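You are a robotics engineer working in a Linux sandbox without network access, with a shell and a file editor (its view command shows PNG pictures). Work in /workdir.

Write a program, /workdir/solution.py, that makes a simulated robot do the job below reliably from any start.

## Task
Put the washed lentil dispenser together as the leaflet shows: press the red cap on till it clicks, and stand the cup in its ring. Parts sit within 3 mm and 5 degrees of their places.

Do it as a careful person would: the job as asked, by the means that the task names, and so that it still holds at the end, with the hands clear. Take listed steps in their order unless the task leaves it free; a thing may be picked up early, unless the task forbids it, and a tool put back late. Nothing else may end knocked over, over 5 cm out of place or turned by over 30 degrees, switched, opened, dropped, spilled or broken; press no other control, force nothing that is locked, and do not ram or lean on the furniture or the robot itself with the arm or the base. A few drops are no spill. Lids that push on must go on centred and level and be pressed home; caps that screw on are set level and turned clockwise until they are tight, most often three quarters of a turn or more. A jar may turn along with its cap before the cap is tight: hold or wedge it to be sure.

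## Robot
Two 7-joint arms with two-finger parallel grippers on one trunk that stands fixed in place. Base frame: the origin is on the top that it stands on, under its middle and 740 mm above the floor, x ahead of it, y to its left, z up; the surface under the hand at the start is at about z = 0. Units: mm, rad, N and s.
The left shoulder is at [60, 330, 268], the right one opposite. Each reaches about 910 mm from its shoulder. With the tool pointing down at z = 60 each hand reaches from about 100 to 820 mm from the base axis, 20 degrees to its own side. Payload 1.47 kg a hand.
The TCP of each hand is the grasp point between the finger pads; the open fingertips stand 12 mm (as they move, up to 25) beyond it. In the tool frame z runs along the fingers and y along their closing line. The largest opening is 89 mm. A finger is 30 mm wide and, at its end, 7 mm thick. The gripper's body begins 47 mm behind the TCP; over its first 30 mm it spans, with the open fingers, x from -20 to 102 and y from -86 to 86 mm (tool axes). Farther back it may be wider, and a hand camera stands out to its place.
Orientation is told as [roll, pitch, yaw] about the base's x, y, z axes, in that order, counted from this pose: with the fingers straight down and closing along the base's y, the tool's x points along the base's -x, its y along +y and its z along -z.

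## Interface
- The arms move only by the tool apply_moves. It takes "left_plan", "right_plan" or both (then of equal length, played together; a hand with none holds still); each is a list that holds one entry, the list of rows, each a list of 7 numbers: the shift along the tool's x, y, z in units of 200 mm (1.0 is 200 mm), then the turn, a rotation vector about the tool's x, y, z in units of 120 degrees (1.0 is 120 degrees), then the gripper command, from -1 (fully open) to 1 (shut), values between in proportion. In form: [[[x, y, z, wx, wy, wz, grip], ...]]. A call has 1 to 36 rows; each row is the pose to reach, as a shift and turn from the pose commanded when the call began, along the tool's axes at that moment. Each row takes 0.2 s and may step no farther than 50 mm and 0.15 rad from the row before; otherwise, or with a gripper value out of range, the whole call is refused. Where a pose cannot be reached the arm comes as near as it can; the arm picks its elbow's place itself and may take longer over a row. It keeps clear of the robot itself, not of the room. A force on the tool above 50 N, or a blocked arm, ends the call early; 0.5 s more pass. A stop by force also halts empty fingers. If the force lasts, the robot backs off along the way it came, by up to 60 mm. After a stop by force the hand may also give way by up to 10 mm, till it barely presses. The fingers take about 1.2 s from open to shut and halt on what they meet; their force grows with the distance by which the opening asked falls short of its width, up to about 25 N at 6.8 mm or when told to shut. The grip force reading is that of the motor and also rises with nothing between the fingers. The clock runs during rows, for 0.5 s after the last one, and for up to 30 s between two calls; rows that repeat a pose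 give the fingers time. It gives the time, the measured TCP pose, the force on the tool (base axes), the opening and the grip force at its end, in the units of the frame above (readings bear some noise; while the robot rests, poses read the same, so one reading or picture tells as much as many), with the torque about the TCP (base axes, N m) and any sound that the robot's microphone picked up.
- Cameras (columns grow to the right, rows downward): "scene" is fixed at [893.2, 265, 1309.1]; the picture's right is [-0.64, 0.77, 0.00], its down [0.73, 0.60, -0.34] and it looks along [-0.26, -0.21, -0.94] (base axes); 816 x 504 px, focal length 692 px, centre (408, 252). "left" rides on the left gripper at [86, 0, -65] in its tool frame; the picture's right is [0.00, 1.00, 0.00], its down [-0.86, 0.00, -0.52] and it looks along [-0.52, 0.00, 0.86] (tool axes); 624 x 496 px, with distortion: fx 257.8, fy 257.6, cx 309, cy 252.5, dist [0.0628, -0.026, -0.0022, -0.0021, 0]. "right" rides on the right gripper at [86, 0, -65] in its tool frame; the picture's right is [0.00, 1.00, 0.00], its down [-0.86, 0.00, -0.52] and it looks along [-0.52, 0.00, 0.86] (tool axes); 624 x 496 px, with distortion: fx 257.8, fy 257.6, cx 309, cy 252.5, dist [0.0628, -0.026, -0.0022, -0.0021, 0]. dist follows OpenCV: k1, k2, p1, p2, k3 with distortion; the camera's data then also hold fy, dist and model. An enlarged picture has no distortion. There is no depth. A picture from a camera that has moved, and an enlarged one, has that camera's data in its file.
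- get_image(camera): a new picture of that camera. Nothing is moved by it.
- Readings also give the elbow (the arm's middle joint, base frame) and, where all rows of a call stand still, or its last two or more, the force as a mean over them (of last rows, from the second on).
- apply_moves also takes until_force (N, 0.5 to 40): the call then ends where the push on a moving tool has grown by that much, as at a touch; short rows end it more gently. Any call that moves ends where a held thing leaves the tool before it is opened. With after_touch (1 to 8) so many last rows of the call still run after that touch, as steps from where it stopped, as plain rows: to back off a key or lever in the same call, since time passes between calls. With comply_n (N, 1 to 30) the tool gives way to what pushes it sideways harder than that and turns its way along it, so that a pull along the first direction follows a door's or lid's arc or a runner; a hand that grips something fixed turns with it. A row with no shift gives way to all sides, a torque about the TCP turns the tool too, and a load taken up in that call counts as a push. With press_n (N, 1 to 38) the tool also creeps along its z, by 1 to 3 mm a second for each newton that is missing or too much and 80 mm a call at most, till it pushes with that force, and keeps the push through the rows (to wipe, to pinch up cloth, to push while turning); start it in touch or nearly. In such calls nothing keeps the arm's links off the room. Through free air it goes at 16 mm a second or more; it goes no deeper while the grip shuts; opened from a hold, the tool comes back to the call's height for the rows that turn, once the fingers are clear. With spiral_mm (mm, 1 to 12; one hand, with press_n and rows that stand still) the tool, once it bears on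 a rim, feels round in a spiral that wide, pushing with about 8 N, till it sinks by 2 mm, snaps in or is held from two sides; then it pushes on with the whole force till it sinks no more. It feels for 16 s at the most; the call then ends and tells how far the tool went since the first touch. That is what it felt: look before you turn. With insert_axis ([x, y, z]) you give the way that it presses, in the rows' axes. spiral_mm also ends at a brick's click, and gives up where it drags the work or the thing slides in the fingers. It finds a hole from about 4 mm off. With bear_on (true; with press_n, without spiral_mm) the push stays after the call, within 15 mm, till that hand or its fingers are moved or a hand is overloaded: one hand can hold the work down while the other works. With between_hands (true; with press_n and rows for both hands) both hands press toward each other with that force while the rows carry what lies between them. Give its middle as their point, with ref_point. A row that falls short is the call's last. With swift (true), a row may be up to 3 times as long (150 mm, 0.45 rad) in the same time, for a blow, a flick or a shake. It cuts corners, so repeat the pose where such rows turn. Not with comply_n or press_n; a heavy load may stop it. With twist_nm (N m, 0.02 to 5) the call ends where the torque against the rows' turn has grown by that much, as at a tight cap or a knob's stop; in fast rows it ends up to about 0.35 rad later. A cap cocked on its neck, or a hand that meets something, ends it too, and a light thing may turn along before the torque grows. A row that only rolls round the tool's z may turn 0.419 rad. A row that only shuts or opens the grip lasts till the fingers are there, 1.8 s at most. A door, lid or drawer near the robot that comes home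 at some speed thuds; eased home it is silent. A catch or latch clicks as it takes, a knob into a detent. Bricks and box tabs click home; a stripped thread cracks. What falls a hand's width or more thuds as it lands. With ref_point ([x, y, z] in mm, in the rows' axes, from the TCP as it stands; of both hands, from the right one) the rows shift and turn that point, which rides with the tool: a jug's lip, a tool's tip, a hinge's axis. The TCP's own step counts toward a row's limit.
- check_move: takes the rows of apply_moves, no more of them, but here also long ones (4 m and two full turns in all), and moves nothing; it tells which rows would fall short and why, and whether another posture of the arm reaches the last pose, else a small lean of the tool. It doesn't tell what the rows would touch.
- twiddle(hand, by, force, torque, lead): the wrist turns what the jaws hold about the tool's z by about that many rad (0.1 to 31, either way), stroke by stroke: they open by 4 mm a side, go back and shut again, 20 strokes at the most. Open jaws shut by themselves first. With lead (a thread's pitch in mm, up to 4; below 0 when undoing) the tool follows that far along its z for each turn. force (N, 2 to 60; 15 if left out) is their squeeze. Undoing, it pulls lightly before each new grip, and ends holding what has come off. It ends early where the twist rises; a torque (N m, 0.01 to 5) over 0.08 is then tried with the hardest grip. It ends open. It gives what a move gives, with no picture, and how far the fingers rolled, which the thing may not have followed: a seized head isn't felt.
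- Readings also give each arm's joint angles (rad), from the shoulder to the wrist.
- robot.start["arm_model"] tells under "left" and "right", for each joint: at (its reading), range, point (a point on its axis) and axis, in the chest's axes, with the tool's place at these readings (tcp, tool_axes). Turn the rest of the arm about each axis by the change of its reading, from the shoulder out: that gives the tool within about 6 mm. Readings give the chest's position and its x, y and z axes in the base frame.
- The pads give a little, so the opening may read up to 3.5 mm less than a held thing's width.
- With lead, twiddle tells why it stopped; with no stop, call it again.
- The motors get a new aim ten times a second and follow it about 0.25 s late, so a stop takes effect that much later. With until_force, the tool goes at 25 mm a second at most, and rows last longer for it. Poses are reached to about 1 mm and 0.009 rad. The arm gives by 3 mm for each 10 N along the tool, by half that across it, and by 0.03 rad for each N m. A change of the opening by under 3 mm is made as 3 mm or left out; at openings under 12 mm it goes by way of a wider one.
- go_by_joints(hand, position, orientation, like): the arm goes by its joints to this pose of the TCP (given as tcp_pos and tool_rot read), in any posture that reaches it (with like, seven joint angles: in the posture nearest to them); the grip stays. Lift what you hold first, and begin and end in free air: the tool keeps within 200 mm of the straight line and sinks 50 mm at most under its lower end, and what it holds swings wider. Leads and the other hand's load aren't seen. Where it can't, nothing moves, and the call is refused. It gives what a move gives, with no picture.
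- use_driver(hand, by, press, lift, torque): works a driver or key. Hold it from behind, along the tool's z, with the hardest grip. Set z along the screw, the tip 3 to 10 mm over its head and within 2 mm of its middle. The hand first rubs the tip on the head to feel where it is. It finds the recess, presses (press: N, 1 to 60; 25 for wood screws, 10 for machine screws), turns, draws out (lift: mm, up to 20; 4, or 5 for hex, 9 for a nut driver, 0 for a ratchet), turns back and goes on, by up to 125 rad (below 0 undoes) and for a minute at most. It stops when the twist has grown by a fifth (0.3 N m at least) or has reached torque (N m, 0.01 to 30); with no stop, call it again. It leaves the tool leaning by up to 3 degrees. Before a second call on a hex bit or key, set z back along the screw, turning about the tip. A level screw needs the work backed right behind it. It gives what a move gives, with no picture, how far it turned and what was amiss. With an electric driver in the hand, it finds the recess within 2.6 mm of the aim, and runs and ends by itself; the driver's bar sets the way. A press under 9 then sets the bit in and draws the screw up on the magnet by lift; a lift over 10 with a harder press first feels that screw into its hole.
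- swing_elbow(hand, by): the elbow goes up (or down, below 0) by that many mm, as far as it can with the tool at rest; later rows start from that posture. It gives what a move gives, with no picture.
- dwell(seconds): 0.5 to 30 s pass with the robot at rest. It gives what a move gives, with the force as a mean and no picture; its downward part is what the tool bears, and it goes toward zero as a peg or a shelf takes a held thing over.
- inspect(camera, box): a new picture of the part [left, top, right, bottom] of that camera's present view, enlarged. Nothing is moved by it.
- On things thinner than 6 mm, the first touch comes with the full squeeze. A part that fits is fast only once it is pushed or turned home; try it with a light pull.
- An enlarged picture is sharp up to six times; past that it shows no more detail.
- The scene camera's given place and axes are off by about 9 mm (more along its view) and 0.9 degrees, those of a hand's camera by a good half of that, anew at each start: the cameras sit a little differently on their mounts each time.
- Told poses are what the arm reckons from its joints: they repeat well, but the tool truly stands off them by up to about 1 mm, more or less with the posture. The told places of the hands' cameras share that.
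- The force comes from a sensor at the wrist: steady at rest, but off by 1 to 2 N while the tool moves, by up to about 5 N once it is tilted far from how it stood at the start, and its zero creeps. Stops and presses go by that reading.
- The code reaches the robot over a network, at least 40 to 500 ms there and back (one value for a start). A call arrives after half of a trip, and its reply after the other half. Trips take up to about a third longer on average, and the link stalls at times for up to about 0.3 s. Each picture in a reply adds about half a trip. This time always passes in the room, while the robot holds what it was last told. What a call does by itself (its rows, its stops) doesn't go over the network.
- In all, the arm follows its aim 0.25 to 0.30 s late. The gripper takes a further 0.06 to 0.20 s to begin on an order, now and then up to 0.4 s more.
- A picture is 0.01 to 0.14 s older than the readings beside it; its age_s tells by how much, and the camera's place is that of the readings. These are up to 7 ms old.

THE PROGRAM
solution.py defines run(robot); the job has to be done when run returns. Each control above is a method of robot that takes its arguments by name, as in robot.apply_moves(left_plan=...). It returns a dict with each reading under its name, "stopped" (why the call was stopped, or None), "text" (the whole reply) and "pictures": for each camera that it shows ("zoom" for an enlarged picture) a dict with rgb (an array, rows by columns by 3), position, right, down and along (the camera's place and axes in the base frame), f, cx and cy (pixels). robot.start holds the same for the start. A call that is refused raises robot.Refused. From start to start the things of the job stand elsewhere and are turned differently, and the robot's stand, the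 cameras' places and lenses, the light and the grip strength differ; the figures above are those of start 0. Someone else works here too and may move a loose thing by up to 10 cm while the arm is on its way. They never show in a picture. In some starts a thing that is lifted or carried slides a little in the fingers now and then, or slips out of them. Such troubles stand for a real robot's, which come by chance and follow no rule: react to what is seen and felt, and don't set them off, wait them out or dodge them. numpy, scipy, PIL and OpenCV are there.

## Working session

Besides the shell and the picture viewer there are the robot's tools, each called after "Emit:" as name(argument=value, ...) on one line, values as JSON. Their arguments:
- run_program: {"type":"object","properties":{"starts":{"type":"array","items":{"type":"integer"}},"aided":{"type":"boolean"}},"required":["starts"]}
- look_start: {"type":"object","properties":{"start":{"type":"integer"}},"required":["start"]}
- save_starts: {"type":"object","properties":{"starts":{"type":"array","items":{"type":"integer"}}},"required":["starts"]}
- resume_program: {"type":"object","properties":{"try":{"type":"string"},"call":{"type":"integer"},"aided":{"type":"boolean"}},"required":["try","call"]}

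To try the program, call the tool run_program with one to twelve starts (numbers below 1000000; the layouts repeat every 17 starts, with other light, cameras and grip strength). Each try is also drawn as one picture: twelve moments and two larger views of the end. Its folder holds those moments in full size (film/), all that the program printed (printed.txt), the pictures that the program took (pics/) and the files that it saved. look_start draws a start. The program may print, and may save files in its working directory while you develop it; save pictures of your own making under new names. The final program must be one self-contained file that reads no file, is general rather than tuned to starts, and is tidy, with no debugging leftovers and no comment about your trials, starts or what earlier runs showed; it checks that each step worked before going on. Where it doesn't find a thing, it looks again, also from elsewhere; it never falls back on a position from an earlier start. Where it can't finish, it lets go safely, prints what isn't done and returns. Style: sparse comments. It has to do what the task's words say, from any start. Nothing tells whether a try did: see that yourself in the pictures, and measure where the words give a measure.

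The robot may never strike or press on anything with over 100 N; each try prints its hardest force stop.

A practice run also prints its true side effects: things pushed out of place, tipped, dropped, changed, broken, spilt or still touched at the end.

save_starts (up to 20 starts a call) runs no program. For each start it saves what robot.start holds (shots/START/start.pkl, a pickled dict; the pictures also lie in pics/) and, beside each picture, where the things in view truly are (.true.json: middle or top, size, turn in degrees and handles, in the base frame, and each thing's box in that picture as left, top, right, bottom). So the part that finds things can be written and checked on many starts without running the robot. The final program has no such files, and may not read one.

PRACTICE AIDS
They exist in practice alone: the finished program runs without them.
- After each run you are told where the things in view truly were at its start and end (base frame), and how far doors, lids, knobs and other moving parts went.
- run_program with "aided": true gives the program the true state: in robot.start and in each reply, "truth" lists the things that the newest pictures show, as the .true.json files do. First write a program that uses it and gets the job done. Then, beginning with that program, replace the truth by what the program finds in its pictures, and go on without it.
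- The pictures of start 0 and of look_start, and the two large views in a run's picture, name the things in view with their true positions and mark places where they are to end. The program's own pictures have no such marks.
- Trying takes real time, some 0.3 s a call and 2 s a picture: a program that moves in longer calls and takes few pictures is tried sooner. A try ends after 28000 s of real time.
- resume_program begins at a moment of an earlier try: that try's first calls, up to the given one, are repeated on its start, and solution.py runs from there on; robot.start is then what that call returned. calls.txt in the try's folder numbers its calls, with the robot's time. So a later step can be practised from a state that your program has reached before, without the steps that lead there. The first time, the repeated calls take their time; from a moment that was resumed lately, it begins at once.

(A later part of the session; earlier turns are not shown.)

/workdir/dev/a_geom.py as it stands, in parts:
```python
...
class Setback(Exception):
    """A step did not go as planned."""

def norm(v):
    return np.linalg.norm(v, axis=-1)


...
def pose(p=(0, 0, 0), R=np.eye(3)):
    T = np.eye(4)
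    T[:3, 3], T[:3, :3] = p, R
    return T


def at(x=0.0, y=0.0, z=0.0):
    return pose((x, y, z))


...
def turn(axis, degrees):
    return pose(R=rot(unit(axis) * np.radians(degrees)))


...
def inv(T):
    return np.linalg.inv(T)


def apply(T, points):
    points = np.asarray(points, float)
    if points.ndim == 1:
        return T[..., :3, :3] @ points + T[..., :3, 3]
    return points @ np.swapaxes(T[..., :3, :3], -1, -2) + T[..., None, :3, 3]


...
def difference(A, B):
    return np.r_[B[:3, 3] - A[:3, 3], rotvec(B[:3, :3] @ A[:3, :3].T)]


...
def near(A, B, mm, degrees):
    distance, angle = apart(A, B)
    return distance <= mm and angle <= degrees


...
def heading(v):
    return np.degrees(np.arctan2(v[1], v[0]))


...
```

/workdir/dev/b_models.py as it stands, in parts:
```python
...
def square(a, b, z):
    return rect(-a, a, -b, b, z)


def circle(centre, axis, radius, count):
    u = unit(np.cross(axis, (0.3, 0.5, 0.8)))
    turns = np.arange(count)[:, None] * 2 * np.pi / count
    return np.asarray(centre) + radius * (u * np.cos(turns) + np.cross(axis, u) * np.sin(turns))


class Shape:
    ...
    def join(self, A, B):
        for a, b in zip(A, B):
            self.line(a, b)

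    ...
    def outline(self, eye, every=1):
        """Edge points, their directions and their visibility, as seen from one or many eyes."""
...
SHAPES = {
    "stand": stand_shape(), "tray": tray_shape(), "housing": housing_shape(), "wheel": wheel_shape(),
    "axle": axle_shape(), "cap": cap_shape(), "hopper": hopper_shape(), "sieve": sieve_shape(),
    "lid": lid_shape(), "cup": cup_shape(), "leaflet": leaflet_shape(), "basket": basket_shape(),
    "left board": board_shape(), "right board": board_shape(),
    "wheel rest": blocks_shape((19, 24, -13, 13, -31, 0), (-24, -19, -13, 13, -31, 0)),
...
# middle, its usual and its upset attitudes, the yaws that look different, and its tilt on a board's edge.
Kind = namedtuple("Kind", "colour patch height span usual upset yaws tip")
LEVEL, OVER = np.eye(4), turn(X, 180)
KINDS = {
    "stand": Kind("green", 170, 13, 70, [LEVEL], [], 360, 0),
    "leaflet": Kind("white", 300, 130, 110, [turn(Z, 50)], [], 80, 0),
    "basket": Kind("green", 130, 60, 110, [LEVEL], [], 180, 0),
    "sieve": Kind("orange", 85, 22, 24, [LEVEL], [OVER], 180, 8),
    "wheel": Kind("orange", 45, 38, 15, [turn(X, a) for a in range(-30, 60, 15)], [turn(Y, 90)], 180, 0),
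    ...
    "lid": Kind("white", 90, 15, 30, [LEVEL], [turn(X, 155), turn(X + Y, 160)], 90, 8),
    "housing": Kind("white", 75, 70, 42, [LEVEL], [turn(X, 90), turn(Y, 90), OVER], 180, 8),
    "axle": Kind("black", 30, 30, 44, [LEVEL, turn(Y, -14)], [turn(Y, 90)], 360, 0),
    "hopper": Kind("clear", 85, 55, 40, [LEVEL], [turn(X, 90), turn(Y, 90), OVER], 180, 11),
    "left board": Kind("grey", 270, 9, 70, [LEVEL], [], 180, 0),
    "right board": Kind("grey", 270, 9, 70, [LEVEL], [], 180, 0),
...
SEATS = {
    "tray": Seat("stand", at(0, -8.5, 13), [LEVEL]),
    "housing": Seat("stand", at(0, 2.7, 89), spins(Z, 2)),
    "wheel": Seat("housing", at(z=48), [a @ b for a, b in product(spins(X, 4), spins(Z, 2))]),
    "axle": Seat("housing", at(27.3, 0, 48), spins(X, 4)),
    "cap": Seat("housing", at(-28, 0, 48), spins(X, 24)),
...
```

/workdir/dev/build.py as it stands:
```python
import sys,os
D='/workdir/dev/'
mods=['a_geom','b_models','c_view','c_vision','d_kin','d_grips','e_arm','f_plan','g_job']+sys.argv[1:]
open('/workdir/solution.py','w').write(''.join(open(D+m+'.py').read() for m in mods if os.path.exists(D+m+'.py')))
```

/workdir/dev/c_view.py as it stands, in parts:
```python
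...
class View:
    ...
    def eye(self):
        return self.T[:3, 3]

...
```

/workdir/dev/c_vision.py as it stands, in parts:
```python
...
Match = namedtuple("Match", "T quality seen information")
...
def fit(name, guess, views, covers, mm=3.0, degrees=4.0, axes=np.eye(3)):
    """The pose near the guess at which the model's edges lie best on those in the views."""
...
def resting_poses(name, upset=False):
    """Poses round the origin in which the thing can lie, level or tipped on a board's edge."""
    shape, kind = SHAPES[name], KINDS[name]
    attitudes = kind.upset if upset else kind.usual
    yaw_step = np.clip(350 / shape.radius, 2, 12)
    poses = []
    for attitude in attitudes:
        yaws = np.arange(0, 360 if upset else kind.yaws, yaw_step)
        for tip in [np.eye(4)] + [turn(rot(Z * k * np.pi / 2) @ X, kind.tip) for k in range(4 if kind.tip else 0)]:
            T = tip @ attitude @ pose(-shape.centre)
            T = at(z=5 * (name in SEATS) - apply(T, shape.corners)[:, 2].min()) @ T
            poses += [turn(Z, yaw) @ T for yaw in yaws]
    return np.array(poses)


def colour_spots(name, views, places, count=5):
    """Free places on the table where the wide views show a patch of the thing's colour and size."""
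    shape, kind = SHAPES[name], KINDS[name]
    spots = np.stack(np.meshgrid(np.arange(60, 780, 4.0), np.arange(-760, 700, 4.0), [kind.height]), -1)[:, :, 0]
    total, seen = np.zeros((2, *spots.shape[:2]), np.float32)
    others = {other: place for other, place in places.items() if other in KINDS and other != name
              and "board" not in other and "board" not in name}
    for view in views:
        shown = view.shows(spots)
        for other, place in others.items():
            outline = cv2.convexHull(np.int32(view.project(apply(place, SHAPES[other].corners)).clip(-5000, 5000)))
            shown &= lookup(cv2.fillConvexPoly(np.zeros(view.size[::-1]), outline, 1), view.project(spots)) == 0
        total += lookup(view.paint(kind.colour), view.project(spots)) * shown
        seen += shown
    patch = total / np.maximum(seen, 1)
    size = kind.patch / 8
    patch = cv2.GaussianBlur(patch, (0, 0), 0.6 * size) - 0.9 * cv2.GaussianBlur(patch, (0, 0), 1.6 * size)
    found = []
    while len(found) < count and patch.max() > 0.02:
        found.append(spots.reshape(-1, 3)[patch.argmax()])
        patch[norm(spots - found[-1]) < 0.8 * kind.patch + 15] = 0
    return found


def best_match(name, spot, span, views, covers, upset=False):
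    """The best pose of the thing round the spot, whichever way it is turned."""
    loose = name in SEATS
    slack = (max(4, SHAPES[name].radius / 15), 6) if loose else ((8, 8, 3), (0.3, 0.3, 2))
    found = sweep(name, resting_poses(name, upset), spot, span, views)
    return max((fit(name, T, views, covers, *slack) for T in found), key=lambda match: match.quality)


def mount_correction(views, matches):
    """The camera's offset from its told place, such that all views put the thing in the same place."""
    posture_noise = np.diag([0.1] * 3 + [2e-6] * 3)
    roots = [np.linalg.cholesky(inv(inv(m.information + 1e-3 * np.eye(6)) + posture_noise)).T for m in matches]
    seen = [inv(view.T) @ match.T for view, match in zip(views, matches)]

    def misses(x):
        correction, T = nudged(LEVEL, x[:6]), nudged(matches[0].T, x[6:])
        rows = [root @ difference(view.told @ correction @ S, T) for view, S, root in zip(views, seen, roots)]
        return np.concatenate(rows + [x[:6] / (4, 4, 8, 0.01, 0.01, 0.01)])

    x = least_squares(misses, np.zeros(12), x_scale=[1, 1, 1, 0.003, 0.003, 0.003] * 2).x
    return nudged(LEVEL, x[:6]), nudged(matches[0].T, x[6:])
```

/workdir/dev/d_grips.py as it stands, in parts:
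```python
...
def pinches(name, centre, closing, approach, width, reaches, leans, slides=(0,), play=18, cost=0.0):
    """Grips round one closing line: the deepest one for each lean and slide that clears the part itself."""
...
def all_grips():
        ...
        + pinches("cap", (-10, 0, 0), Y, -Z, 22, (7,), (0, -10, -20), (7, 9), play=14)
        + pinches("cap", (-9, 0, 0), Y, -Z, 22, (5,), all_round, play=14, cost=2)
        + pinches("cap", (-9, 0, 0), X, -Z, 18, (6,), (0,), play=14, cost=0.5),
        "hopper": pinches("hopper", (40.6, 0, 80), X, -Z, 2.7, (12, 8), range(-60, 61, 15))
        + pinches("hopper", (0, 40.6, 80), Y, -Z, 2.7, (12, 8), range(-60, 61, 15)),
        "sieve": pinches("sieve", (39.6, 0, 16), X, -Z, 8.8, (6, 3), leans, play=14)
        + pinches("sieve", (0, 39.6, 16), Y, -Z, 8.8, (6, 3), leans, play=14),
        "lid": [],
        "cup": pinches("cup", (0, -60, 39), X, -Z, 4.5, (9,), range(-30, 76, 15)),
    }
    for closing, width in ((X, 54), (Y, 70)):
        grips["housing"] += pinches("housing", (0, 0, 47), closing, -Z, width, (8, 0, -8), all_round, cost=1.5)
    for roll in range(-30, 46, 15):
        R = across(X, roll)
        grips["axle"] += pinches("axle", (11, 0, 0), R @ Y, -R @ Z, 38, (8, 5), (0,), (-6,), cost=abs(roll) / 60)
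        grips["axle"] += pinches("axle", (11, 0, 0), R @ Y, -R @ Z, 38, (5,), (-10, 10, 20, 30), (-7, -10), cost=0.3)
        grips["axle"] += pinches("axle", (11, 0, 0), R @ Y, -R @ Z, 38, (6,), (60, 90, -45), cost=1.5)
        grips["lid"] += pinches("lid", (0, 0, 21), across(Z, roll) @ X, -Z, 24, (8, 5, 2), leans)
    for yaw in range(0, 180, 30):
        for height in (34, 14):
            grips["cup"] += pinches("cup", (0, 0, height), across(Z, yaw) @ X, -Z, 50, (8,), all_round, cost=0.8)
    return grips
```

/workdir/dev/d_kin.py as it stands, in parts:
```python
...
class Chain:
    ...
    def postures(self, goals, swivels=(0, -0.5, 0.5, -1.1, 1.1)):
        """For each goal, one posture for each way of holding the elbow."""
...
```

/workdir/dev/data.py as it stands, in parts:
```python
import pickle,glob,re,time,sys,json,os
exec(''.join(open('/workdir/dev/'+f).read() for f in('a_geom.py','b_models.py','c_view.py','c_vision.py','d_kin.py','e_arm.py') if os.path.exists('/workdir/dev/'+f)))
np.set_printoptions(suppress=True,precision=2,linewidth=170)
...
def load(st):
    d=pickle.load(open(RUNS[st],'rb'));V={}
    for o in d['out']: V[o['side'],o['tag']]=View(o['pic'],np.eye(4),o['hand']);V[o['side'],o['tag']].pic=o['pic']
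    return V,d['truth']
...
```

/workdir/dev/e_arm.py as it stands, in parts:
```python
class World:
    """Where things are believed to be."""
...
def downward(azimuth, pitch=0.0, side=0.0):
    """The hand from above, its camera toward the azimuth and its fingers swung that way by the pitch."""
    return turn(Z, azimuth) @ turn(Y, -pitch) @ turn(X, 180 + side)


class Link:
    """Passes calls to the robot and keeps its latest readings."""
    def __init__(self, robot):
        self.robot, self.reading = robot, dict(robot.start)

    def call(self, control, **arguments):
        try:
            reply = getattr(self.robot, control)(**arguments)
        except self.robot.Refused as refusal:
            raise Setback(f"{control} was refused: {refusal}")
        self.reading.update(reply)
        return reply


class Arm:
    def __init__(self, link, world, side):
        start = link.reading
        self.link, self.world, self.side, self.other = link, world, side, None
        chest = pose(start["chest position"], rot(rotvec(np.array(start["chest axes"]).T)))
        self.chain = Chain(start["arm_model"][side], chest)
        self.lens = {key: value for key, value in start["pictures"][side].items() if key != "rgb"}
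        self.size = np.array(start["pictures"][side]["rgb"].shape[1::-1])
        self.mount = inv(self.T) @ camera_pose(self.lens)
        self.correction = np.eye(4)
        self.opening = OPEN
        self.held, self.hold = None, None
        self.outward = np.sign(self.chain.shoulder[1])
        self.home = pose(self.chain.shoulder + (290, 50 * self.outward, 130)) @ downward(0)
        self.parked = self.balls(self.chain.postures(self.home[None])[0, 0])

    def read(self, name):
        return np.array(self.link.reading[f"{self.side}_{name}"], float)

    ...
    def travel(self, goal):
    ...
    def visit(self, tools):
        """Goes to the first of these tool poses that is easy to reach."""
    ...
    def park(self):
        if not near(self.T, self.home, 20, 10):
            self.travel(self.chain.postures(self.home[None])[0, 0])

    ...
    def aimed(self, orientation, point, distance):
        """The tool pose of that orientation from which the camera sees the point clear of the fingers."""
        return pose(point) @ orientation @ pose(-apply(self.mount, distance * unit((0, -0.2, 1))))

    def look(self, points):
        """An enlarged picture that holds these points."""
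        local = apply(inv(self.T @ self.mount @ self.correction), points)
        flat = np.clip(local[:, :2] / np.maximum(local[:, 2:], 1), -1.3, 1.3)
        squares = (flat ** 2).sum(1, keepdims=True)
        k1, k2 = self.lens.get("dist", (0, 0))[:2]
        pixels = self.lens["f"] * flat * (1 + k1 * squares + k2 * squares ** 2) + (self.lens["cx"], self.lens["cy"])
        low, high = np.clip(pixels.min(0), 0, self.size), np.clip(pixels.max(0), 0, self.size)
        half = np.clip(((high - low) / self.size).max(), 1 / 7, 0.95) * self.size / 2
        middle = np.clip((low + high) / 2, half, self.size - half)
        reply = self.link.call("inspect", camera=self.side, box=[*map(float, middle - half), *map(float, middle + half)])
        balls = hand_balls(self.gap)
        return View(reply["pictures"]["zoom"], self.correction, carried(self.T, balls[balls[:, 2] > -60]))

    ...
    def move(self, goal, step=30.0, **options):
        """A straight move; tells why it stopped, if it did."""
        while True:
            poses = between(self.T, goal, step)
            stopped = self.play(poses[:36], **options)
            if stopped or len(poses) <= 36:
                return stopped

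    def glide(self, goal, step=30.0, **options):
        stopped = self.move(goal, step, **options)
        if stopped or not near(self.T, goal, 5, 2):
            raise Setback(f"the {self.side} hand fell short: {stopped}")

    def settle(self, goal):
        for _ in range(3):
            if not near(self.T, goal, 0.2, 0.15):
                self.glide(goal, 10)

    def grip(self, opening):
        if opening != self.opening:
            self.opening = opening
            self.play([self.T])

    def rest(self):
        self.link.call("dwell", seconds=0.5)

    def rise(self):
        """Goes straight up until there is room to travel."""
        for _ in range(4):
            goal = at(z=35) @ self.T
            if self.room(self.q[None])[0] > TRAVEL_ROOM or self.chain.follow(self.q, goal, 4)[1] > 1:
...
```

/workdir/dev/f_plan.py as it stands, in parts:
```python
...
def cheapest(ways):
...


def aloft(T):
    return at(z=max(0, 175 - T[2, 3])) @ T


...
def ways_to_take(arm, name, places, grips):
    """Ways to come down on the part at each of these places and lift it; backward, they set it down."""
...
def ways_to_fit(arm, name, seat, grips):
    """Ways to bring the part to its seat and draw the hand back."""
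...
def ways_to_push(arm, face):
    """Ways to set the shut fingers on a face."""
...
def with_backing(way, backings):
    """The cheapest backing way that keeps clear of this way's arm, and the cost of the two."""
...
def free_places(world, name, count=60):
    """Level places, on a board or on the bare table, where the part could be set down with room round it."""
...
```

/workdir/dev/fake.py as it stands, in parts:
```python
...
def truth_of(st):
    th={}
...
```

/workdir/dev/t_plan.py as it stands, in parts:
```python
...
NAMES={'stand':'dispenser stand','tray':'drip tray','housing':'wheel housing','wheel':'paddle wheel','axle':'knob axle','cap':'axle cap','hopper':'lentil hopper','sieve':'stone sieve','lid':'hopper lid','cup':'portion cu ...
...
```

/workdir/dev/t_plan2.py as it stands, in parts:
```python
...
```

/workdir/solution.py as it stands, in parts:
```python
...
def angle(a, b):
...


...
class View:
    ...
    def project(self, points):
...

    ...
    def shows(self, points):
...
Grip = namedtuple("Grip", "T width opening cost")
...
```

```bash
cd /workdir/dev; python - <<'EOF'
s=open('d_grips.py').read()
s=s.replace('''        "cup": pinches("cup", (0, -60, 39), X, -Z, 4.5, (9,), range(-30, 76, 15)),
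''','''        "cup": pinches("cup", (0, -60, 39), X, -Z, 4.5, (9,), range(-30, 76, 15))
        + pinches("cup", (0, -75, 39), X, -Z, 4.5, (14,), range(5, 31, 5), cost=0.3),
''')
s=s.replace('''    return grips
''','''    return {name: wide + [grip._replace(opening=grip.width + 7, cost=grip.cost + 1) for grip in wide if grip.cost < 1]
            for name, wide in grips.items()}
''')
open('d_grips.py','w').write(s)
EOF
python build.py; python t_plan2.py cup 1 2 3 4 5 6 8 12 14 15 | cut -c1-200
```

```text
1 [491.0, 500.0, 25.0] -15.0 stand [453.0, 51.0, 52.0] -31.0
   right take [] fit [9, 11, 12, 23, 25, 27, 275, 277, 285, 287, 289]
   left take [2, 3, 4, 5, 6, 7, 8, 10, 16, 17, 18, 19, 20, 21, 22, 23, 24, 25, 26, 44, 45, 46, 47, 48] fit [9, 11, 12, 23, 25, 27, 275, 277, 285, 287, 289]
2 [651.0, 208.0, 34.0] 133.0 stand [451.0, -66.0, 52.0] 48.0
   right take [] fit [9, 11, 12, 14, 23, 25, 27, 275, 277, 285, 287, 289]
   left take [0, 1, 2, 3, 4, 5, 6, 7, 16, 17, 18, 19, 20, 21, 42, 43, 44, 45, 46, 47, 70, 71, 72, 73] fit []
3 [479.0, 386.0, 17.0] -167.0 stand [515.0, -96.0, 52.0] -180.0
   right take [] fit [9, 23, 25, 27, 275, 285, 287, 289]
   left take [0, 1, 2, 3, 4, 5, 6, 7, 16, 17, 18, 19, 20, 21, 22, 23, 24, 25, 41, 42, 43, 44, 45, 46] fit [9, 11, 12, 14, 23, 25, 27, 275, 277, 285, 287, 289]
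4 [522.0, 352.0, 34.0] -109.0 stand [548.0, -44.0, 52.0] 66.0
   right take [] fit [23, 285]
   left take [0, 1, 2, 3, 4, 5, 6, 7, 8, 9, 12, 16, 17, 18, 19, 20, 21, 22, 23, 24, 25, 42, 43, 44] fit []
5 [456.0, 344.0, 34.0] 90.0 stand [482.0, 11.0, 52.0] 87.0
   right take [] fit [23, 285]
   left take [1, 3, 5, 7, 8, 9, 10, 11, 17, 19, 20, 21, 22, 23, 24, 25, 26, 27, 102, 103, 104, 105, 162, 163] fit [23, 285]
6 [585.0, 312.0, 34.0] 83.0 stand [392.0, -36.0, 52.0] -138.0
   right take [] fit [9, 11, 23, 25, 27, 275, 277, 285, 287, 289]
   left take [0, 1, 2, 3, 4, 5, 6, 7, 16, 17, 18, 19, 20, 21, 22, 23, 41, 42, 43, 44, 45, 46, 47, 70] fit []
8 [698.0, 301.0, 25.0] -53.0 stand [542.0, 36.0, 52.0] 42.0
   right take [] fit [9, 11, 23, 25, 27, 275, 277, 285, 287, 289]
   left take [2, 3, 4, 5, 6, 7, 8, 9, 10, 12, 16, 17, 18, 19, 20, 21, 22, 23, 24, 25, 26, 27, 44, 45] fit []
12 [544.0, 463.0, 25.0] 83.0 stand [529.0, -8.0, 52.0] 57.0
   right take [] fit [9, 23, 25, 27, 275, 285, 287, 289]
   left take [0, 1, 2, 3, 4, 5, 6, 7, 16, 17, 18, 19, 20, 21, 22, 23, 24, 25, 41, 42, 43, 44, 45, 46] fit []
14 [689.0, 196.0, 25.0] -14.0 stand [498.0, 34.0, 52.0] 60.0
   right take [] fit [9, 23, 25, 27, 275, 285, 287, 289]
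   left take [0, 1, 2, 3, 4, 5, 6, 7, 16, 17, 18, 19, 20, 21, 22, 23, 41, 42, 43, 44, 45, 46, 47, 97] fit []
15 [635.0, 77.0, 25.0] 107.0 stand [449.0, 52.0, 52.0] -8.0
   right take [145, 160, 161, 222, 223, 298, 299] fit [9, 11, 12, 14, 23, 25, 27, 275, 277, 285, 287, 289]
   left take [4, 5, 16, 17, 46, 47, 72, 73, 102, 103, 128, 129, 222, 223, 270, 271, 278, 279, 298, 299] fit [9, 11, 23, 25, 27, 275, 277, 285, 287, 289]
0 [  0.   -52.2   52.51] [ 0.   -0.5  -0.87] [ 0.    0.87 -0.5 ] 0.5
1 [  0.   -52.2   52.51] [ 0.   -0.5  -0.87] [-0.   -0.87  0.5 ] 0.5
2 [  0.   -55.96  54.07] [ 0.   -0.26 -0.97] [ 0.    0.97 -0.26] 0.25
3 [  0.   -55.96  54.07] [ 0.   -0.26 -0.97] [-0.   -0.97  0.26] 0.25
4 [  0.  -60.   54.6] [ 0.  0. -1.] [-0.  1.  0.] 0.0
5 [  0.  -60.   54.6] [ 0.  0. -1.] [ 0. -1. -0.] 0.0
6 [  0.   -64.04  54.07] [ 0.    0.26 -0.97] [-0.    0.97  0.26] 0.25
7 [  0.   -64.04  54.07] [ 0.    0.26 -0.97] [ 0.   -0.97 -0.26] 0.25
8 [  0.   -67.8   52.51] [ 0.    0.5  -0.87] [-0.    0.87  0.5 ] 0.5
9 [  0.   -67.8   52.51] [ 0.    0.5  -0.87] [ 0.   -0.87 -0.5 ] 0.5
10 [  0.   -71.03  50.03] [ 0.    0.71 -0.71] [-0.    0.71  0.71] 0.75
11 [  0.   -71.03  50.03] [ 0.    0.71 -0.71] [ 0.   -0.71 -0.71] 0.75
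12 [  0.   -73.51  46.8 ] [ 0.    0.87 -0.5 ] [-0.    0.5   0.87] 1.0
13 [  0.   -73.51  46.8 ] [ 0.    0.87 -0.5 ] [ 0.   -0.5  -0.87] 1.0
14 [  0.   -75.07  43.04] [ 0.    0.97 -0.26] [-0.    0.26  0.97] 1.25
15 [  0.   -75.07  43.04] [ 0.    0.97 -0.26] [ 0.   -0.26 -0.97] 1.25
16 [  0.   -75.92  49.56] [ 0.    0.09 -1.  ] [-0.    1.    0.09] 0.3833333333333333
17 [  0.   -75.92  49.56] [ 0.    0.09 -1.  ] [ 0.   -1.   -0.09] 0.3833333333333333
18 [  0.   -76.84  49.44] [ 0.    0.17 -0.98] [-0.    0.98  0.17] 0.4666666666666667
19 [  0.   -76.84  49.44] [ 0.    0.17 -0.98] [ 0.   -0.98 -0.17] 0.4666666666666667
20 [  0.   -77.74  49.24] [ 0.    0.26 -0.97] [-0.    0.97  0.26] 0.55
21 [  0.   -77.74  49.24] [ 0.    0.26 -0.97] [ 0.   -0.97 -0.26] 0.55
22 [  0.   -78.62  48.96] [ 0.    0.34 -0.94] [-0.    0.94  0.34] 0.6333333333333333
23 [  0.   -78.62  48.96] [ 0.    0.34 -0.94] [ 0.   -0.94 -0.34] 0.6333333333333333
```

```bash
cd /workdir/dev; python - <<'EOF'
s=open('e_arm.py').read()
s=s.replace('''        """An enlarged picture that holds these points."""
''','''        """An enlarged picture that holds these points."""
        if self.link.last not in ("dwell", "inspect"):
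            self.link.call("dwell", seconds=0.5)
''')
s=s.replace('''    def rest(self):
        self.link.call("dwell", seconds=0.5)

''','')
s=s.replace("self.robot, self.reading = robot, dict(robot.start)","self.robot, self.reading, self.last = robot, dict(robot.start), None")
s=s.replace("        self.reading.update(reply)\n","        self.reading.update(reply)\n        self.last = control\n")
open('e_arm.py','w').write(s)
s=open('c_vision.py').read()
s=s.replace("        return np.concatenate(rows + [x[:6] / (4, 4, 8, 0.01, 0.01, 0.01)])","        return np.concatenate(rows + [x[:6] / (4, 4, 8, 0.01, 0.01, 0.01), T[2, [0, 1, 3]] / (0.003, 0.003, 1.5)])")
s=s.replace('''    """The camera's offset from its told place, such that all views put the thing in the same place."""''','''    """The camera's offset from its told place, such that all views put the thing in one place on the table."""''')
open('c_vision.py','w').write(s)
EOF
cat > g_eyes.py <<'EOF'


# ---------------------------------------------------------------- looking

SURE, LIKELY, POSSIBLE = 0.45, 0.3, 0.22


def around(name, T, margin=12.0):
    """Corners of a box round the thing."""
    shape = SHAPES[name]
    return apply(T, list(product(*zip(shape.low - margin, shape.high + margin))))


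class Eyes:
    """Keeps the places of things up to date with the hands' cameras."""

    def __init__(self, world, arms):
        self.world, self.places, self.arms = world, world.places, arms

    def arm_for(self, point):
        return min(self.arms, key=lambda arm: norm(point - arm.chain.shoulder) + 1000 * bool(arm.held))

    def overview(self, arm, centre):
        """Two wide pictures of the table round a point, from two sides."""
        arm.other.park()
        views = []
        for side in (-17, 17):
            arm.visit([arm.aimed(downward(azimuth, pitch, side * arm.outward), centre, distance)
                       for azimuth in (0, arm.azimuth(centre)) for distance in (520, 450) for pitch in (31, 38)])
            views.append(arm.look(centre + square(230, 350, 0)))
        return views

    def pick_out(self, arm, name, wide, upset=False):
        """The best match among the spots of the thing's colour."""
        kind, best = KINDS[name], Match(None, 0.0, 0, None)
        spots = [(spot, wide + [arm.look(spot + (SHAPES[name].radius + kind.span) * np.r_[np.eye(3), -np.eye(3)])])
                 for spot in colour_spots(name, wide, self.places, 1 if "board" in name else 3)]
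        for odd, (spot, views) in product((False, True)[:1 + bool(kind.upset)], spots):
            if best.quality < SURE:
                match = best_match(name, spot, kind.span, views, self.world.covers(pose(spot)), odd)
                best = max(best, match, key=lambda one: one.quality)
        return best

    def search(self, name):
        """Finds a thing anew: near its last place, then all over the table."""
        last = self.places.pop(name, at(480))[:3, 3]
        best = Match(None, POSSIBLE, 0, None)
        for x, y in (np.clip(last[:2], (420, -400), (560, 400)), (520, 0), (530, 290), (530, -290)):
            centre = np.array([x, y, 20.0])
            arm = self.arm_for(centre)
            best = max(best, self.pick_out(arm, name, self.overview(arm, centre)), key=lambda one: one.quality)
            if best.quality > (LIKELY if name == "hopper" else SURE - 0.08):
                break
        if best.T is None:
            raise Setback(f"the {name} is nowhere to be seen")
        self.places[name] = best.T

    def calibrate(self, arm):
        """Measures how the hand's camera sits on its mount, from four views of the stand."""
        arm.other.park()
        stand, views = self.places["stand"], []
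        middle = apply(stand, SHAPES["stand"].centre)
        for swing, pitch, side in ((0, 40, 0), (100, 0, 0), (0, 5, 22), (-100, 0, 0)):
            arm.visit([arm.aimed(downward(arm.azimuth(middle) + swing + extra, pitch + lean, side), middle, distance)
                       for lean in (0, 15) for distance in (330, 380) for extra in (0, 15, -15, -0.3 * swing)])
            views.append(arm.look(around("stand", stand, 20)))
        for mm, degrees in ((11, 2), (3, 1), (1.5, 0.5)):
            matches = [fit("stand", stand, [view], {}, mm, degrees) for view in views]
            correction, stand = mount_correction(views, matches)
            for view in views:
                view.T = view.told @ correction
        if not all(match.quality > LIKELY and near(match.T, stand, 3, 1) for match in matches):
            self.search("stand")
            raise Setback("the views of the stand disagree")
        arm.correction, self.places["stand"] = correction, stand

    def survey_side(self, arm):
        wide = self.overview(arm, np.array([530, 290 * arm.outward, 20.0]))
        board = f"{arm.side} board"
        for name in ("sieve", "wheel", "cup", "cap", "tray", "axle", "lid", "housing", "hopper", board):
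            if name == board or KINDS[name].side == arm.side:
                match = self.pick_out(arm, name, wide)
                if match.quality > POSSIBLE:
                    self.places[name] = match.T
        for name in ("wheel", "axle", "cap"):
            if name in self.places:
                T = self.places[name]
                self.places[name + " rest"] = pose(T[:3, 3]) @ turn(Z, heading(T[:3, 0]))

    def survey_bystanders(self, arm):
        for name, centre, pitches in (("leaflet", (190, 0, 130), (-15, 0)), ("basket", (305, -600, 80), (10, 20))):
            arm.visit([arm.aimed(downward(azimuth, pitch), centre, distance)
                       for distance in (500, 450) for pitch in pitches for azimuth in (0, -30, 30, 60, -60)])
            view = arm.look(centre + SHAPES[name].radius * np.r_[np.eye(3), -np.eye(3)])
            match = best_match(name, np.array(centre), KINDS[name].span, [view], {})
            if match.quality > POSSIBLE:
                self.places[name] = match.T

    def see(self, arm, name, guess, views, mm, degrees, axes=np.eye(3)):
        """The pose of a thing that should be near the guess."""
        covers = self.world.covers(guess) | ({arm.held: arm.T @ arm.hold} if arm.held else {})
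        match = fit(name, guess, views, covers, mm, degrees, axes)
        if match.quality < POSSIBLE:
            raise Missing(name)
        return match.T

    def see_held(self, arm, view=None, slack=1.0):
        """Measures how the part sits between the fingers."""
        guess = arm.T @ arm.hold
        view = view or arm.look(around(arm.held, guess))
        part = self.see(arm, arm.held, guess, [view], slack * np.array([5, 2.5, 5]), slack * np.array([3, 8, 3]),
                        arm.T[:3, :3])
        arm.hold = inv(arm.T) @ part

    def see_stand(self, arm):
        """Measures the stand's place; the fitted parts go with it."""
        old = self.places["stand"]
        new = self.see(arm, "stand", old, [arm.look(around("stand", old))], (5, 5, 1.5), (0.3, 0.3, 3))
        for name in ("stand", *self.world.fitted):
            self.places[name] = new @ inv(old) @ self.places[name]

    def see_seat(self, arm):
        """Measures the held part and what it goes on in one picture, and gives the seat."""
        mate = SEATS[arm.held].mate
        view = arm.look(np.r_[around(arm.held, arm.T @ arm.hold, 6), around(mate, self.places[mate], 6)])
        self.see_held(arm, view, 0.5)
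        return self.see(arm, mate, self.places[mate], [view], (2.5, 2.5, 1.5), (0.5, 0.5, 1.5)) @ SEATS[arm.held].T
EOF
cat > g_job.py <<'EOF'


# ---------------------------------------------------------------- the job

class Job:
    def __init__(self, robot):
        self.link, self.world = Link(robot), World()
        self.places, self.fitted = self.world.places, self.world.fitted
        self.arms = [Arm(self.link, self.world, side) for side in ("right", "left")]
        self.arms[0].other, self.arms[1].other = self.arms[::-1]
        self.eyes = Eyes(self.world, self.arms)
        self.grips = all_grips()

    def survey(self):
        self.eyes.search("stand")
        for arm in self.arms:
            self.eyes.calibrate(arm)
            if arm.side == "right":
                self.eyes.survey_bystanders(arm)
            self.eyes.survey_side(arm)

    def seat(self, name):
        return self.places[SEATS[name].mate] @ SEATS[name].T

    def fits(self, arm, name, grips):
        ways = ways_to_fit(arm, name, self.seat(name), grips)
        if name == "cap":
            backings = ways_to_push(arm.other, self.places["axle"] @ at(22))
            ways = [way._replace(cost=with_backing(way, backings)[0]) for way in ways]
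        return [way for way in ways if way.cost < np.inf]

    def plan(self, name):
        """A way to take the part, and a way to set it down for another grip if it can't go straight to its seat."""
        grips = self.grips[name]
        takes = [way for arm in self.arms for way in ways_to_take(arm, name, [self.places[name]], grips)]
        fits = [way for arm in self.arms for way in self.fits(arm, name, grips)]
        direct = cheapest(followed(takes, fits))
        if direct:
            return direct, None
        spots = free_places(self.world, name)
        retakes = followed([way for arm in self.arms for way in ways_to_take(arm, name, spots, used(fits, arm))], fits)
        for retake in sorted(retakes, key=lambda way: way.cost)[:12]:
            downs = [way for arm in self.arms for way in ways_to_take(arm, name, [retake.part], used(takes, arm))]
            take = cheapest(followed(takes, downs))
            if take:
                return take, cheapest(way for way in downs if way.arm is take.arm and way.grip is take.grip)
        raise Setback(f"no grip takes the {name} to its seat")

    def take(self, name, way):
        arm, grip, part, views = way.arm, way.grip, way.part, []
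        arm.other.park()
        arm.grip(grip.opening)
        arm.travel(way.postures[0])
        for back in (85, 35):
            views.append(arm.look(around(name, part)))
            part = self.places[name] = self.eyes.see(arm, name, part, views, 4, 4)
            if not near(part, way.part, 10, 12):
                raise Setback(f"the {name} has moved")
            arm.glide(part @ grip.T @ at(z=-back))
        views.append(arm.look(around(name, part)))
        part = self.places[name] = self.eyes.see(arm, name, part, views, 2, 2)
        arm.settle(part @ grip.T @ at(z=-35))
        arm.move(part @ grip.T, 3, until_force=6)
        if not near(arm.T, part @ grip.T, 3, 2):
            raise Setback(f"the fingers met something on their way to the {name}")
        arm.grip(0)
        arm.held, arm.hold, arm.pinch = name, inv(arm.T) @ self.places.pop(name), grip
        arm.glide(at(z=20) @ arm.T, 4)
        arm.glide(at(z=120) @ arm.T, 20)
        self.eyes.see_held(arm)

    def let_go(self, arm):
        self.places[arm.held] = arm.T @ arm.hold
        arm.held = None
        arm.grip(arm.pinch.opening)
        arm.glide(arm.T @ at(z=-25), 5)
        arm.glide(arm.T @ at(z=-60), 20)

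    def set_down(self, way):
        arm = way.arm
        arm.travel(way.postures[-1])
        self.eyes.see_held(arm)
        goal = way.part @ inv(arm.hold)
        arm.glide(at(z=12) @ goal)
        arm.move(at(z=-1.5) @ goal, 1.5, until_force=5)
        self.let_go(arm)
        arm.rise()

    def line_up(self, arm, S, offset):
        for _ in range(4):
            seat = self.eyes.see_seat(arm)
            goal = seat @ pose(offset) @ S @ inv(arm.hold)
            there = near(arm.T, goal, 0.5, 0.4)
            arm.settle(goal)
            if there:
                break
        return seat

    def install(self, arm):
        name = arm.held
        way = cheapest(self.fits(arm, name, [arm.pinch._replace(T=inv(arm.hold))]))
        if not way:
            raise Setback(f"this grip does not take the {name} to its seat")
        arm.travel(way.postures[0])
        self.eyes.see_held(arm)
        self.eyes.see_stand(arm)
        seat = self.seat(name)
        arm.settle(seat @ pose(way.offsets[0]) @ way.part @ inv(arm.hold))
        for offset in way.offsets[1:]:
            arm.glide(seat @ pose(offset) @ way.part @ inv(arm.hold), 10)
            seat = self.line_up(arm, way.part, offset)
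        home = seat @ way.part @ inv(arm.hold)
        if name == "tray":
            arm.settle(seat @ at(*way.offsets[-1][:2], 2) @ way.part @ inv(arm.hold))
            arm.move(at(z=2) @ home, 3, until_force=5)
        arm.move(home, 1.5, until_force=5)
        seat = self.eyes.see_seat(arm)
        print(name, "before release", difference(seat @ way.part, arm.T @ arm.hold))
        self.let_go(arm)
        self.fitted.append(name)
        self.eyes.see_stand(arm)
        self.places[name] = self.eyes.see(arm, name, self.places[name], [arm.look(around(name, seat))], 3, 3)
        arm.rise()

    def do(self, name):
        while True:
            take, down = self.plan(name)
            self.take(name, take)
            if not down:
                return self.install(take.arm)
            self.set_down(down)


def run(robot):
    job = Job(robot)
    job.survey()
    for name in SEATS:
        job.do(name)
EOF
python - <<'EOF'
s=open('/workdir/dev/f_plan.py').read()
s=s.replace('''def aloft(T):''','''def used(ways, arm):
    return list({id(way.grip): way.grip for way in ways if way.arm is arm}.values())


def followed(firsts, seconds):
    """Those of the first ways after which one of the second can follow in the same grip, at the cost of both."""
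    costs = {(way.arm, id(way.grip)): way.cost for way in sorted(seconds, key=lambda way: -way.cost)}
    return [way._replace(cost=way.cost + costs[way.arm, id(way.grip)])
            for way in firsts if (way.arm, id(way.grip)) in costs]


def aloft(T):''')
open('/workdir/dev/f_plan.py','w').write(s)
s=open('/workdir/dev/a_geom.py').read()
s=s.replace('''

def norm(v):''','''

class Missing(Setback):
    """A thing is not where it was thought to be."""

    def __init__(self, name):
        super().__init__(f"the {name} is not where it should be")
        self.name = name


def norm(v):''',1)
open('/workdir/dev/a_geom.py','w').write(s)
s=open('/workdir/dev/b_models.py').read()
s=s.replace('"colour patch height span usual upset yaws tip"','"side colour patch height span usual upset yaws tip"')
import re
for n,sd in dict(stand='None',leaflet='None',basket='None',sieve='"right"',wheel='"left"',cup='"left"',cap='"left"',tray='"right"',lid='"right"',housing='"left"',axle='"left"',hopper='"right"').items():
    s=s.replace('"%s": Kind('%n,'"%s": Kind(%s, '%(n,sd))
s=s.replace('board": Kind(','board": Kind(None, ')
open('/workdir/dev/b_models.py','w').write(s)
s=open('/workdir/dev/e_arm.py').read()
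s=s.replace("self.held, self.hold = None, None","self.held, self.hold, self.pinch = None, None, None")
open('/workdir/dev/e_arm.py','w').write(s)
EOF
sed -i "s/'f_plan','g_job'/'f_plan','g_eyes','g_job'/" build.py
python - <<'EOF'
from t_plan import *
for st in range(17):
    tr=truth_of(st);print(st,' '.join('%s %d'%(n,tr[NAMES[n]]['centre'][1]) for n in SEATS if NAMES[n] in tr))
EOF
```

```text
0 tray -351 housing 195 wheel 295 axle 268 cap 179 hopper -331 sieve -216 lid -237 cup 170
1 tray -340 housing 240 wheel 340 axle 318 cap 231 hopper -339 sieve -114 lid 83 cup 500
2 tray -510 housing 142 wheel 242 axle 219 cap 132 hopper -447 sieve -313 lid -28 cup 208
3 tray -402 housing 132 wheel 231 axle 206 cap 118 hopper -444 sieve -280 lid -218 cup 386
4 tray -513 housing 149 wheel 249 axle 225 cap 138 hopper -452 sieve -299 lid -252 cup 352
5 tray -218 housing 182 wheel 282 axle 262 cap 177 hopper -375 sieve -143 lid -73 cup 344
6 tray -463 housing 183 wheel 283 axle 258 cap 169 hopper -398 sieve -285 lid -258 cup 312
7 tray -462 housing 130 wheel 230 axle 209 cap 123 hopper -417 sieve -270 lid -335 cup 366
8 tray -438 housing 237 wheel 336 axle 326 cap 247 hopper -361 sieve -210 lid -284 cup 301
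9 tray -357 housing 138 wheel 242 axle 224 cap 139 hopper -508 sieve -356 lid -188 cup 9
10 tray -345 housing 240 wheel 340 axle 318 cap 231 hopper -327 sieve -185 lid -25 cup 139
11 tray -497 housing 167 wheel 248 axle 222 cap 134 hopper -323 sieve -326 lid -136 cup 308
12 tray -395 housing 189 wheel 289 axle 266 cap 179 hopper -410 sieve -239 lid -204 cup 463
13 tray -20 housing 232 wheel 332 axle 314 cap 229 hopper -362 sieve -214 lid -292 cup 347
14 tray -331 housing 250 wheel 350 axle 330 cap 245 hopper -325 sieve -177 lid -164 cup 196
15 tray -372 housing 240 wheel 340 axle 318 cap 231 hopper -327 sieve -146 lid -146 cup 77
16 tray -421 housing 240 wheel 340 axle 318 cap 231 hopper -316 sieve -205 lid -160 cup 444
```

```bash
cd /workdir/dev; python - <<'EOF'
import re
s=open('b_models.py').read()
s=s.replace('"side colour patch','"colour patch')
s=re.sub(r'Kind\((None|"right"|"left"), ','Kind(',s)
open('b_models.py','w').write(s)
s=open('g_eyes.py').read()
a=s.index('    def overview');b=s.index('    def calibrate')
s=s[:a]+'''    def overview(self, arm, centre):
        """Two wide pictures of the table round a point, from two sides, and then six close ones."""
        arm.other.park()
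        views = []
        for side in (-17, 17):
            arm.visit([arm.aimed(downward(azimuth, pitch, side * arm.outward), centre, distance)
                       for azimuth in (0, arm.azimuth(centre)) for distance in (520, 450) for pitch in (31, 38)])
            views.append(arm.look(centre + square(230, 350, 0)))
        return views + [arm.look(centre + (x, y, 0) + square(110, 120, 0)) for x in (-105, 105) for y in (-225, 0, 225)]

    def pick_out(self, name, overviews):
        """The best match among the spots of the thing's colour."""
        kind, best = KINDS[name], Match(None, POSSIBLE, 0, None)
        spots = colour_spots(name, [view for views in overviews for view in views[:2]], self.places)
        for upset, spot in product((False, True)[:1 + bool(kind.upset)], spots):
            views = [view for views in overviews for view in views if view.shows(spot[None])[0]]
            if views and best.quality < kind.sure:
                match = best_match(name, spot, views[-4:], self.world.covers(pose(spot)), upset)
                best = max(best, match, key=lambda one: one.quality)
        return best

    def search(self, name):
        """Finds a thing anew: near its last place, then all over the table."""
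        last = self.places.pop(name, at(480))[:3, 3]
        best = Match(None, POSSIBLE, 0, None)
        for x, y in (np.clip(last[:2], (420, -400), (560, 400)), (530, 290), (530, -290), (400, 0)):
            centre = np.array([x, y, 20.0])
            match = self.pick_out(name, [self.overview(self.arm_for(centre), centre)])
            best = max(best, match, key=lambda one: one.quality)
            if best.quality > KINDS[name].sure - 0.05:
                break
        if best.T is None:
            raise Setback(f"the {name} is nowhere to be seen")
        self.places[name] = best.T

    def survey(self):
        overviews = [self.overview(arm, np.array([530, 290 * arm.outward, 20.0])) for arm in self.arms]
        self.note("stand", max((self.pick_out("stand", [views]) for views in overviews), key=lambda one: one.quality))
        for arm, views in list(zip(self.arms, overviews))[::-1]:
            self.calibrate(arm)
            for view in views:
                view.T = view.told @ arm.correction
        for name, centre, pitches in (("leaflet", (190, 0, 130), (-15, 0)), ("basket", (305, -600, 80), (10, 20))):
            arm.visit([arm.aimed(downward(azimuth, pitch), centre, distance)
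                       for distance in (500, 450) for pitch in pitches for azimuth in (0, -30, 30, 60, -60)])
            view = arm.look(centre + SHAPES[name].radius * np.r_[np.eye(3), -np.eye(3)])
            self.note(name, best_match(name, np.array(centre), [view], {}))
        for name in ("sieve", "wheel", "cup", "cap", "tray", "axle", "lid", "housing", "hopper"):
            self.note(name, self.pick_out(name, overviews))
        for arm, views in zip(self.arms, overviews):
            self.note(f"{arm.side} board", self.pick_out(f"{arm.side} board", [views[:2]]))
        for name in {"wheel", "axle", "cap"} & set(self.places):
            T = self.places[name]
            self.places[name + " rest"] = pose(T[:3, 3]) @ turn(Z, heading(T[:3, 0]))

    def note(self, name, match):
        if match.quality > POSSIBLE:
            self.places[name] = match.T

'''+s[b:]
a=s.index('    def survey_side');b=s.index('    def see(')
s=s[:a]+s[b:]
s=s.replace("SURE, LIKELY, POSSIBLE = 0.45, 0.3, 0.22","LIKELY, POSSIBLE = 0.3, 0.22")
open('g_eyes.py','w').write(s)
s=open('c_vision.py').read()
s=s.replace("def best_match(name, spot, span, views","def best_match(name, spot, views").replace("resting_poses(name, upset), spot, span, views)","resting_poses(name, upset), spot, KINDS[name].span, views)")
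s=s.replace("def colour_spots(name, views, places, count=5)","def colour_spots(name, views, places, count=4)")
s=s.replace('''    shape, kind = SHAPES[name], KINDS[name]
    spots = np.stack''','''    kind = KINDS[name]
    spots = np.stack''')
open('c_vision.py','w').write(s)
s=open('b_models.py').read()
s=s.replace('usual upset yaws tip")','usual upset yaws tip sure", defaults=[0.42])')
s=s.replace("OVER], 180, 11)","OVER], 180, 11, 0.33)").replace("[turn(X, 90), turn(Y, 90), OVER], 180, 8)","[turn(X, 90), turn(Y, 90), OVER], 180, 8, 0.47)").replace("[LEVEL], [], 180, 0),\n    \"right board\": Kind(\"grey\", 270, 9, 70, [LEVEL], [], 180, 0)","[LEVEL], [], 180, 0, 0.3),\n    \"right board\": Kind(\"grey\", 270, 9, 70, [LEVEL], [], 180, 0, 0.3)")
open('b_models.py','w').write(s)
s=open('g_job.py').read()
a=s.index('    def survey(');b=s.index('    def seat(')
s=s[:a]+s[b:]
s=s.replace("job.survey()","job.eyes.survey()")
open('g_job.py','w').write(s)
EOF
cat > x_log.py <<'EOF'


# ======== development logging
import pickle, time, traceback, os, sys
np.set_printoptions(suppress=True,precision=1,linewidth=170)
NAMES={'stand':'dispenser stand','tray':'drip tray','housing':'wheel housing','wheel':'paddle wheel','axle':'knob axle','cap':'axle cap','hopper':'lentil hopper','sieve':'stone sieve','lid':'hopper lid','cup':'portion cup','leaflet':'dispenser leaflet','left board':'wheel board','right board':'hopper board','basket':'clothes basket'}
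_L=dict(n=0,pic=0,truth={},clock=0,t0=time.process_time(),job=None)
_f=open('log.txt','w')
def log(*a): print('[%d %.0fs cpu%.0f]'%(_L['n'],_L['clock'],time.process_time()-_L['t0']),*a,file=_f,flush=True)
_print=print
def say(*a): log('PRINT',*a);_print(*a)
def _d(A,B):
    d=difference(A,B);return '%s %s'%(d[:3],np.degrees(d[3:]))
_call=Link.call
def call(self,control,**k):
    try: r=_call(self,control,**k)
    except Setback as e: log('REFUSED',e);raise
    _L['n']+=1;_L['clock']=r.get('clock',_L['clock'])
    for t in r.get('truth',[]) or []: _L['truth'][t['name']]=t
    if control=='apply_moves':
        o={a:b for a,b in k.items() if 'plan' not in a}
        for s in('left','right'):
            if s+'_plan' in k and (o or r['stopped'] or not np.any(np.abs(np.array(k[s+'_plan'][0])[:,:6])>1e-6)):
                log('  move',s,len(k[s+'_plan'][0]),o,'->',np.array(r[s+'_tcp_pos']),'F',np.array(r[s+'_wrist_force']),'gap',r[s+'_finger_gap'],r['stopped'] or '')
    extra={a:b for a,b in r.items() if not a.startswith(('left_','right_','chest')) and a not in('text','stopped','clock','pictures','truth')}
    if extra: log('  EXTRA',extra)
    if any(w in r['text'] for w in('ound','click','thud')): log('  TEXT',[l for l in r['text'].split('\n') if any(w in l for w in('ound','click','thud'))])
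    if r['stopped'] and control!='apply_moves': log('  STOP',control,r['stopped'])
    return r
Link.call=call
_look=Arm.look
def look(self,points):
    v=_look(self,points);v.n=_L['n'];v.pic=self.link.reading['pictures']['zoom'];return v
Arm.look=look
def _truth(n,T):
    t=_L['truth'].get(NAMES[n])
    if not t or T is None: return ''
    return 'true-err %s yaw %.1f/%s tilt %.1f/%s'%(apply(T,SHAPES[n].centre)-t['centre'],heading(T[:3,0]),t['yaw'],angle(T[:3,2],Z),t['tilt'])
def _overlay(v,n,T,tag):
    if not hasattr(v,'im'): v.im=np.ascontiguousarray((v.rgb[...,::-1]*255).astype(np.uint8))
    P,D,ok=SHAPES[n].outline(apply(inv(T),v.eye));P=apply(T,P)
    for u in v.project(P[ok&v.shows(P)]): cv2.circle(v.im,tuple(int(q) for q in u*8),8,(255,0,255) if tag else (0,255,255),-1,cv2.LINE_AA,3)
    cv2.imwrite('o%04d.jpg'%v.n,v.im,[cv2.IMWRITE_JPEG_QUALITY,85])
_fit=fit
def fit(name,guess,views,covers,*a):
    m=_fit(name,guess,views,covers,*a)
    if sys._getframe(1).f_code.co_name=='see':
        j=_L['job'];held=any(x.held==name for x in j.arms)
        log('see',name,'held' if held else '','v%d'%views[-1].n,'q %.2f seen %.2f'%(m.quality,m.seen),'moved',_d(guess,m.T),_truth(name,m.T))
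        _overlay(views[-1],name,m.T,held)
    return m
_bm=best_match
def best_match(name,spot,views,covers,upset=False):
    m=_bm(name,spot,views,covers,upset);log('match',name,spot,'upset' if upset else '',len(views),'q %.2f seen %.2f'%(m.quality,m.seen),_truth(name,m.T));return m
def _wrap(cls,name,show):
    f=getattr(cls,name)
    def g(self,*a,**k):
        try: r=f(self,*a,**k)
        except Setback as e: log(name,'SETBACK',e);raise
        show(self,r,*a);return r
    setattr(cls,name,g)
def _way(w): return w and '%s cost %.1f grip %s z %s lean %.0f'%(w.arm.side,w.cost,w.grip.T[:3,3],w.grip.T[:3,2],angle(w.tools[1][:3,2],-Z))
_wrap(Eyes,'calibrate',lambda s,r,arm:log('calibrated',arm.side,_d(np.eye(4),arm.correction),_truth('stand',s.places['stand'])))
_wrap(Job,'plan',lambda s,r,name:log('PLAN',name,_way(r[0]),'DOWN',r[1] and r[1].part[:3,3]))
def _save(s,r,*a):
    j=_L['job'];pickle.dump(dict(places=dict(j.places),fitted=list(j.fitted),cor=[x.correction for x in j.arms],open=[x.opening for x in j.arms],held=[(x.held,x.hold,x.pinch and tuple(x.pinch)) for x in j.arms]),open('state%04d.pkl'%_L['n'],'wb'));log('STATE',j.fitted,a)
_wrap(Eyes,'survey',_save);_wrap(Job,'do',_save)
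_init=Job.__init__
def init(self,robot):
    _init(self,robot);_L['job']=self
    if os.path.exists('/workdir/dev/resume.pkl') and robot.start['clock']>1:
        d=pickle.load(open('/workdir/dev/resume.pkl','rb'));self.places.update(d['places']);self.fitted+=d['fitted']
        for x,c,o,h in zip(self.arms,d['cor'],d['open'],d['held']): x.correction,x.opening=c,o;x.held,x.hold,x.pinch=h[0],h[1],h[2] and Grip(*h[2])
        self.eyes.survey=lambda:None
Job.__init__=init
_run=run
def run(robot):
    globals()['print']=say
    try: _run(robot)
    except Exception: log(traceback.format_exc());_print(traceback.format_exc()[-400:])
    log('END');_print('calls',_L['n'],'clock',_L['clock'],'cpu %.0f'%(time.process_time()-_L['t0']))
EOF
python - <<'EOF'
s=open('/workdir/dev/g_job.py').read()
s=s.replace("    for name in SEATS:\n        job.do(name)","    for name in list(SEATS)[len(job.fitted):4]:\n        job.do(name)")
open('/workdir/dev/g_job.py','w').write(s)
EOF
python build.py x_log; cd /tmp && python -c "
import sys;sys.path.insert(0,'/workdir');import solution"; python -m pyflakes /workdir/solution.py 2>&1 | head
```

```text
python3.13: No module named pyflakes
```

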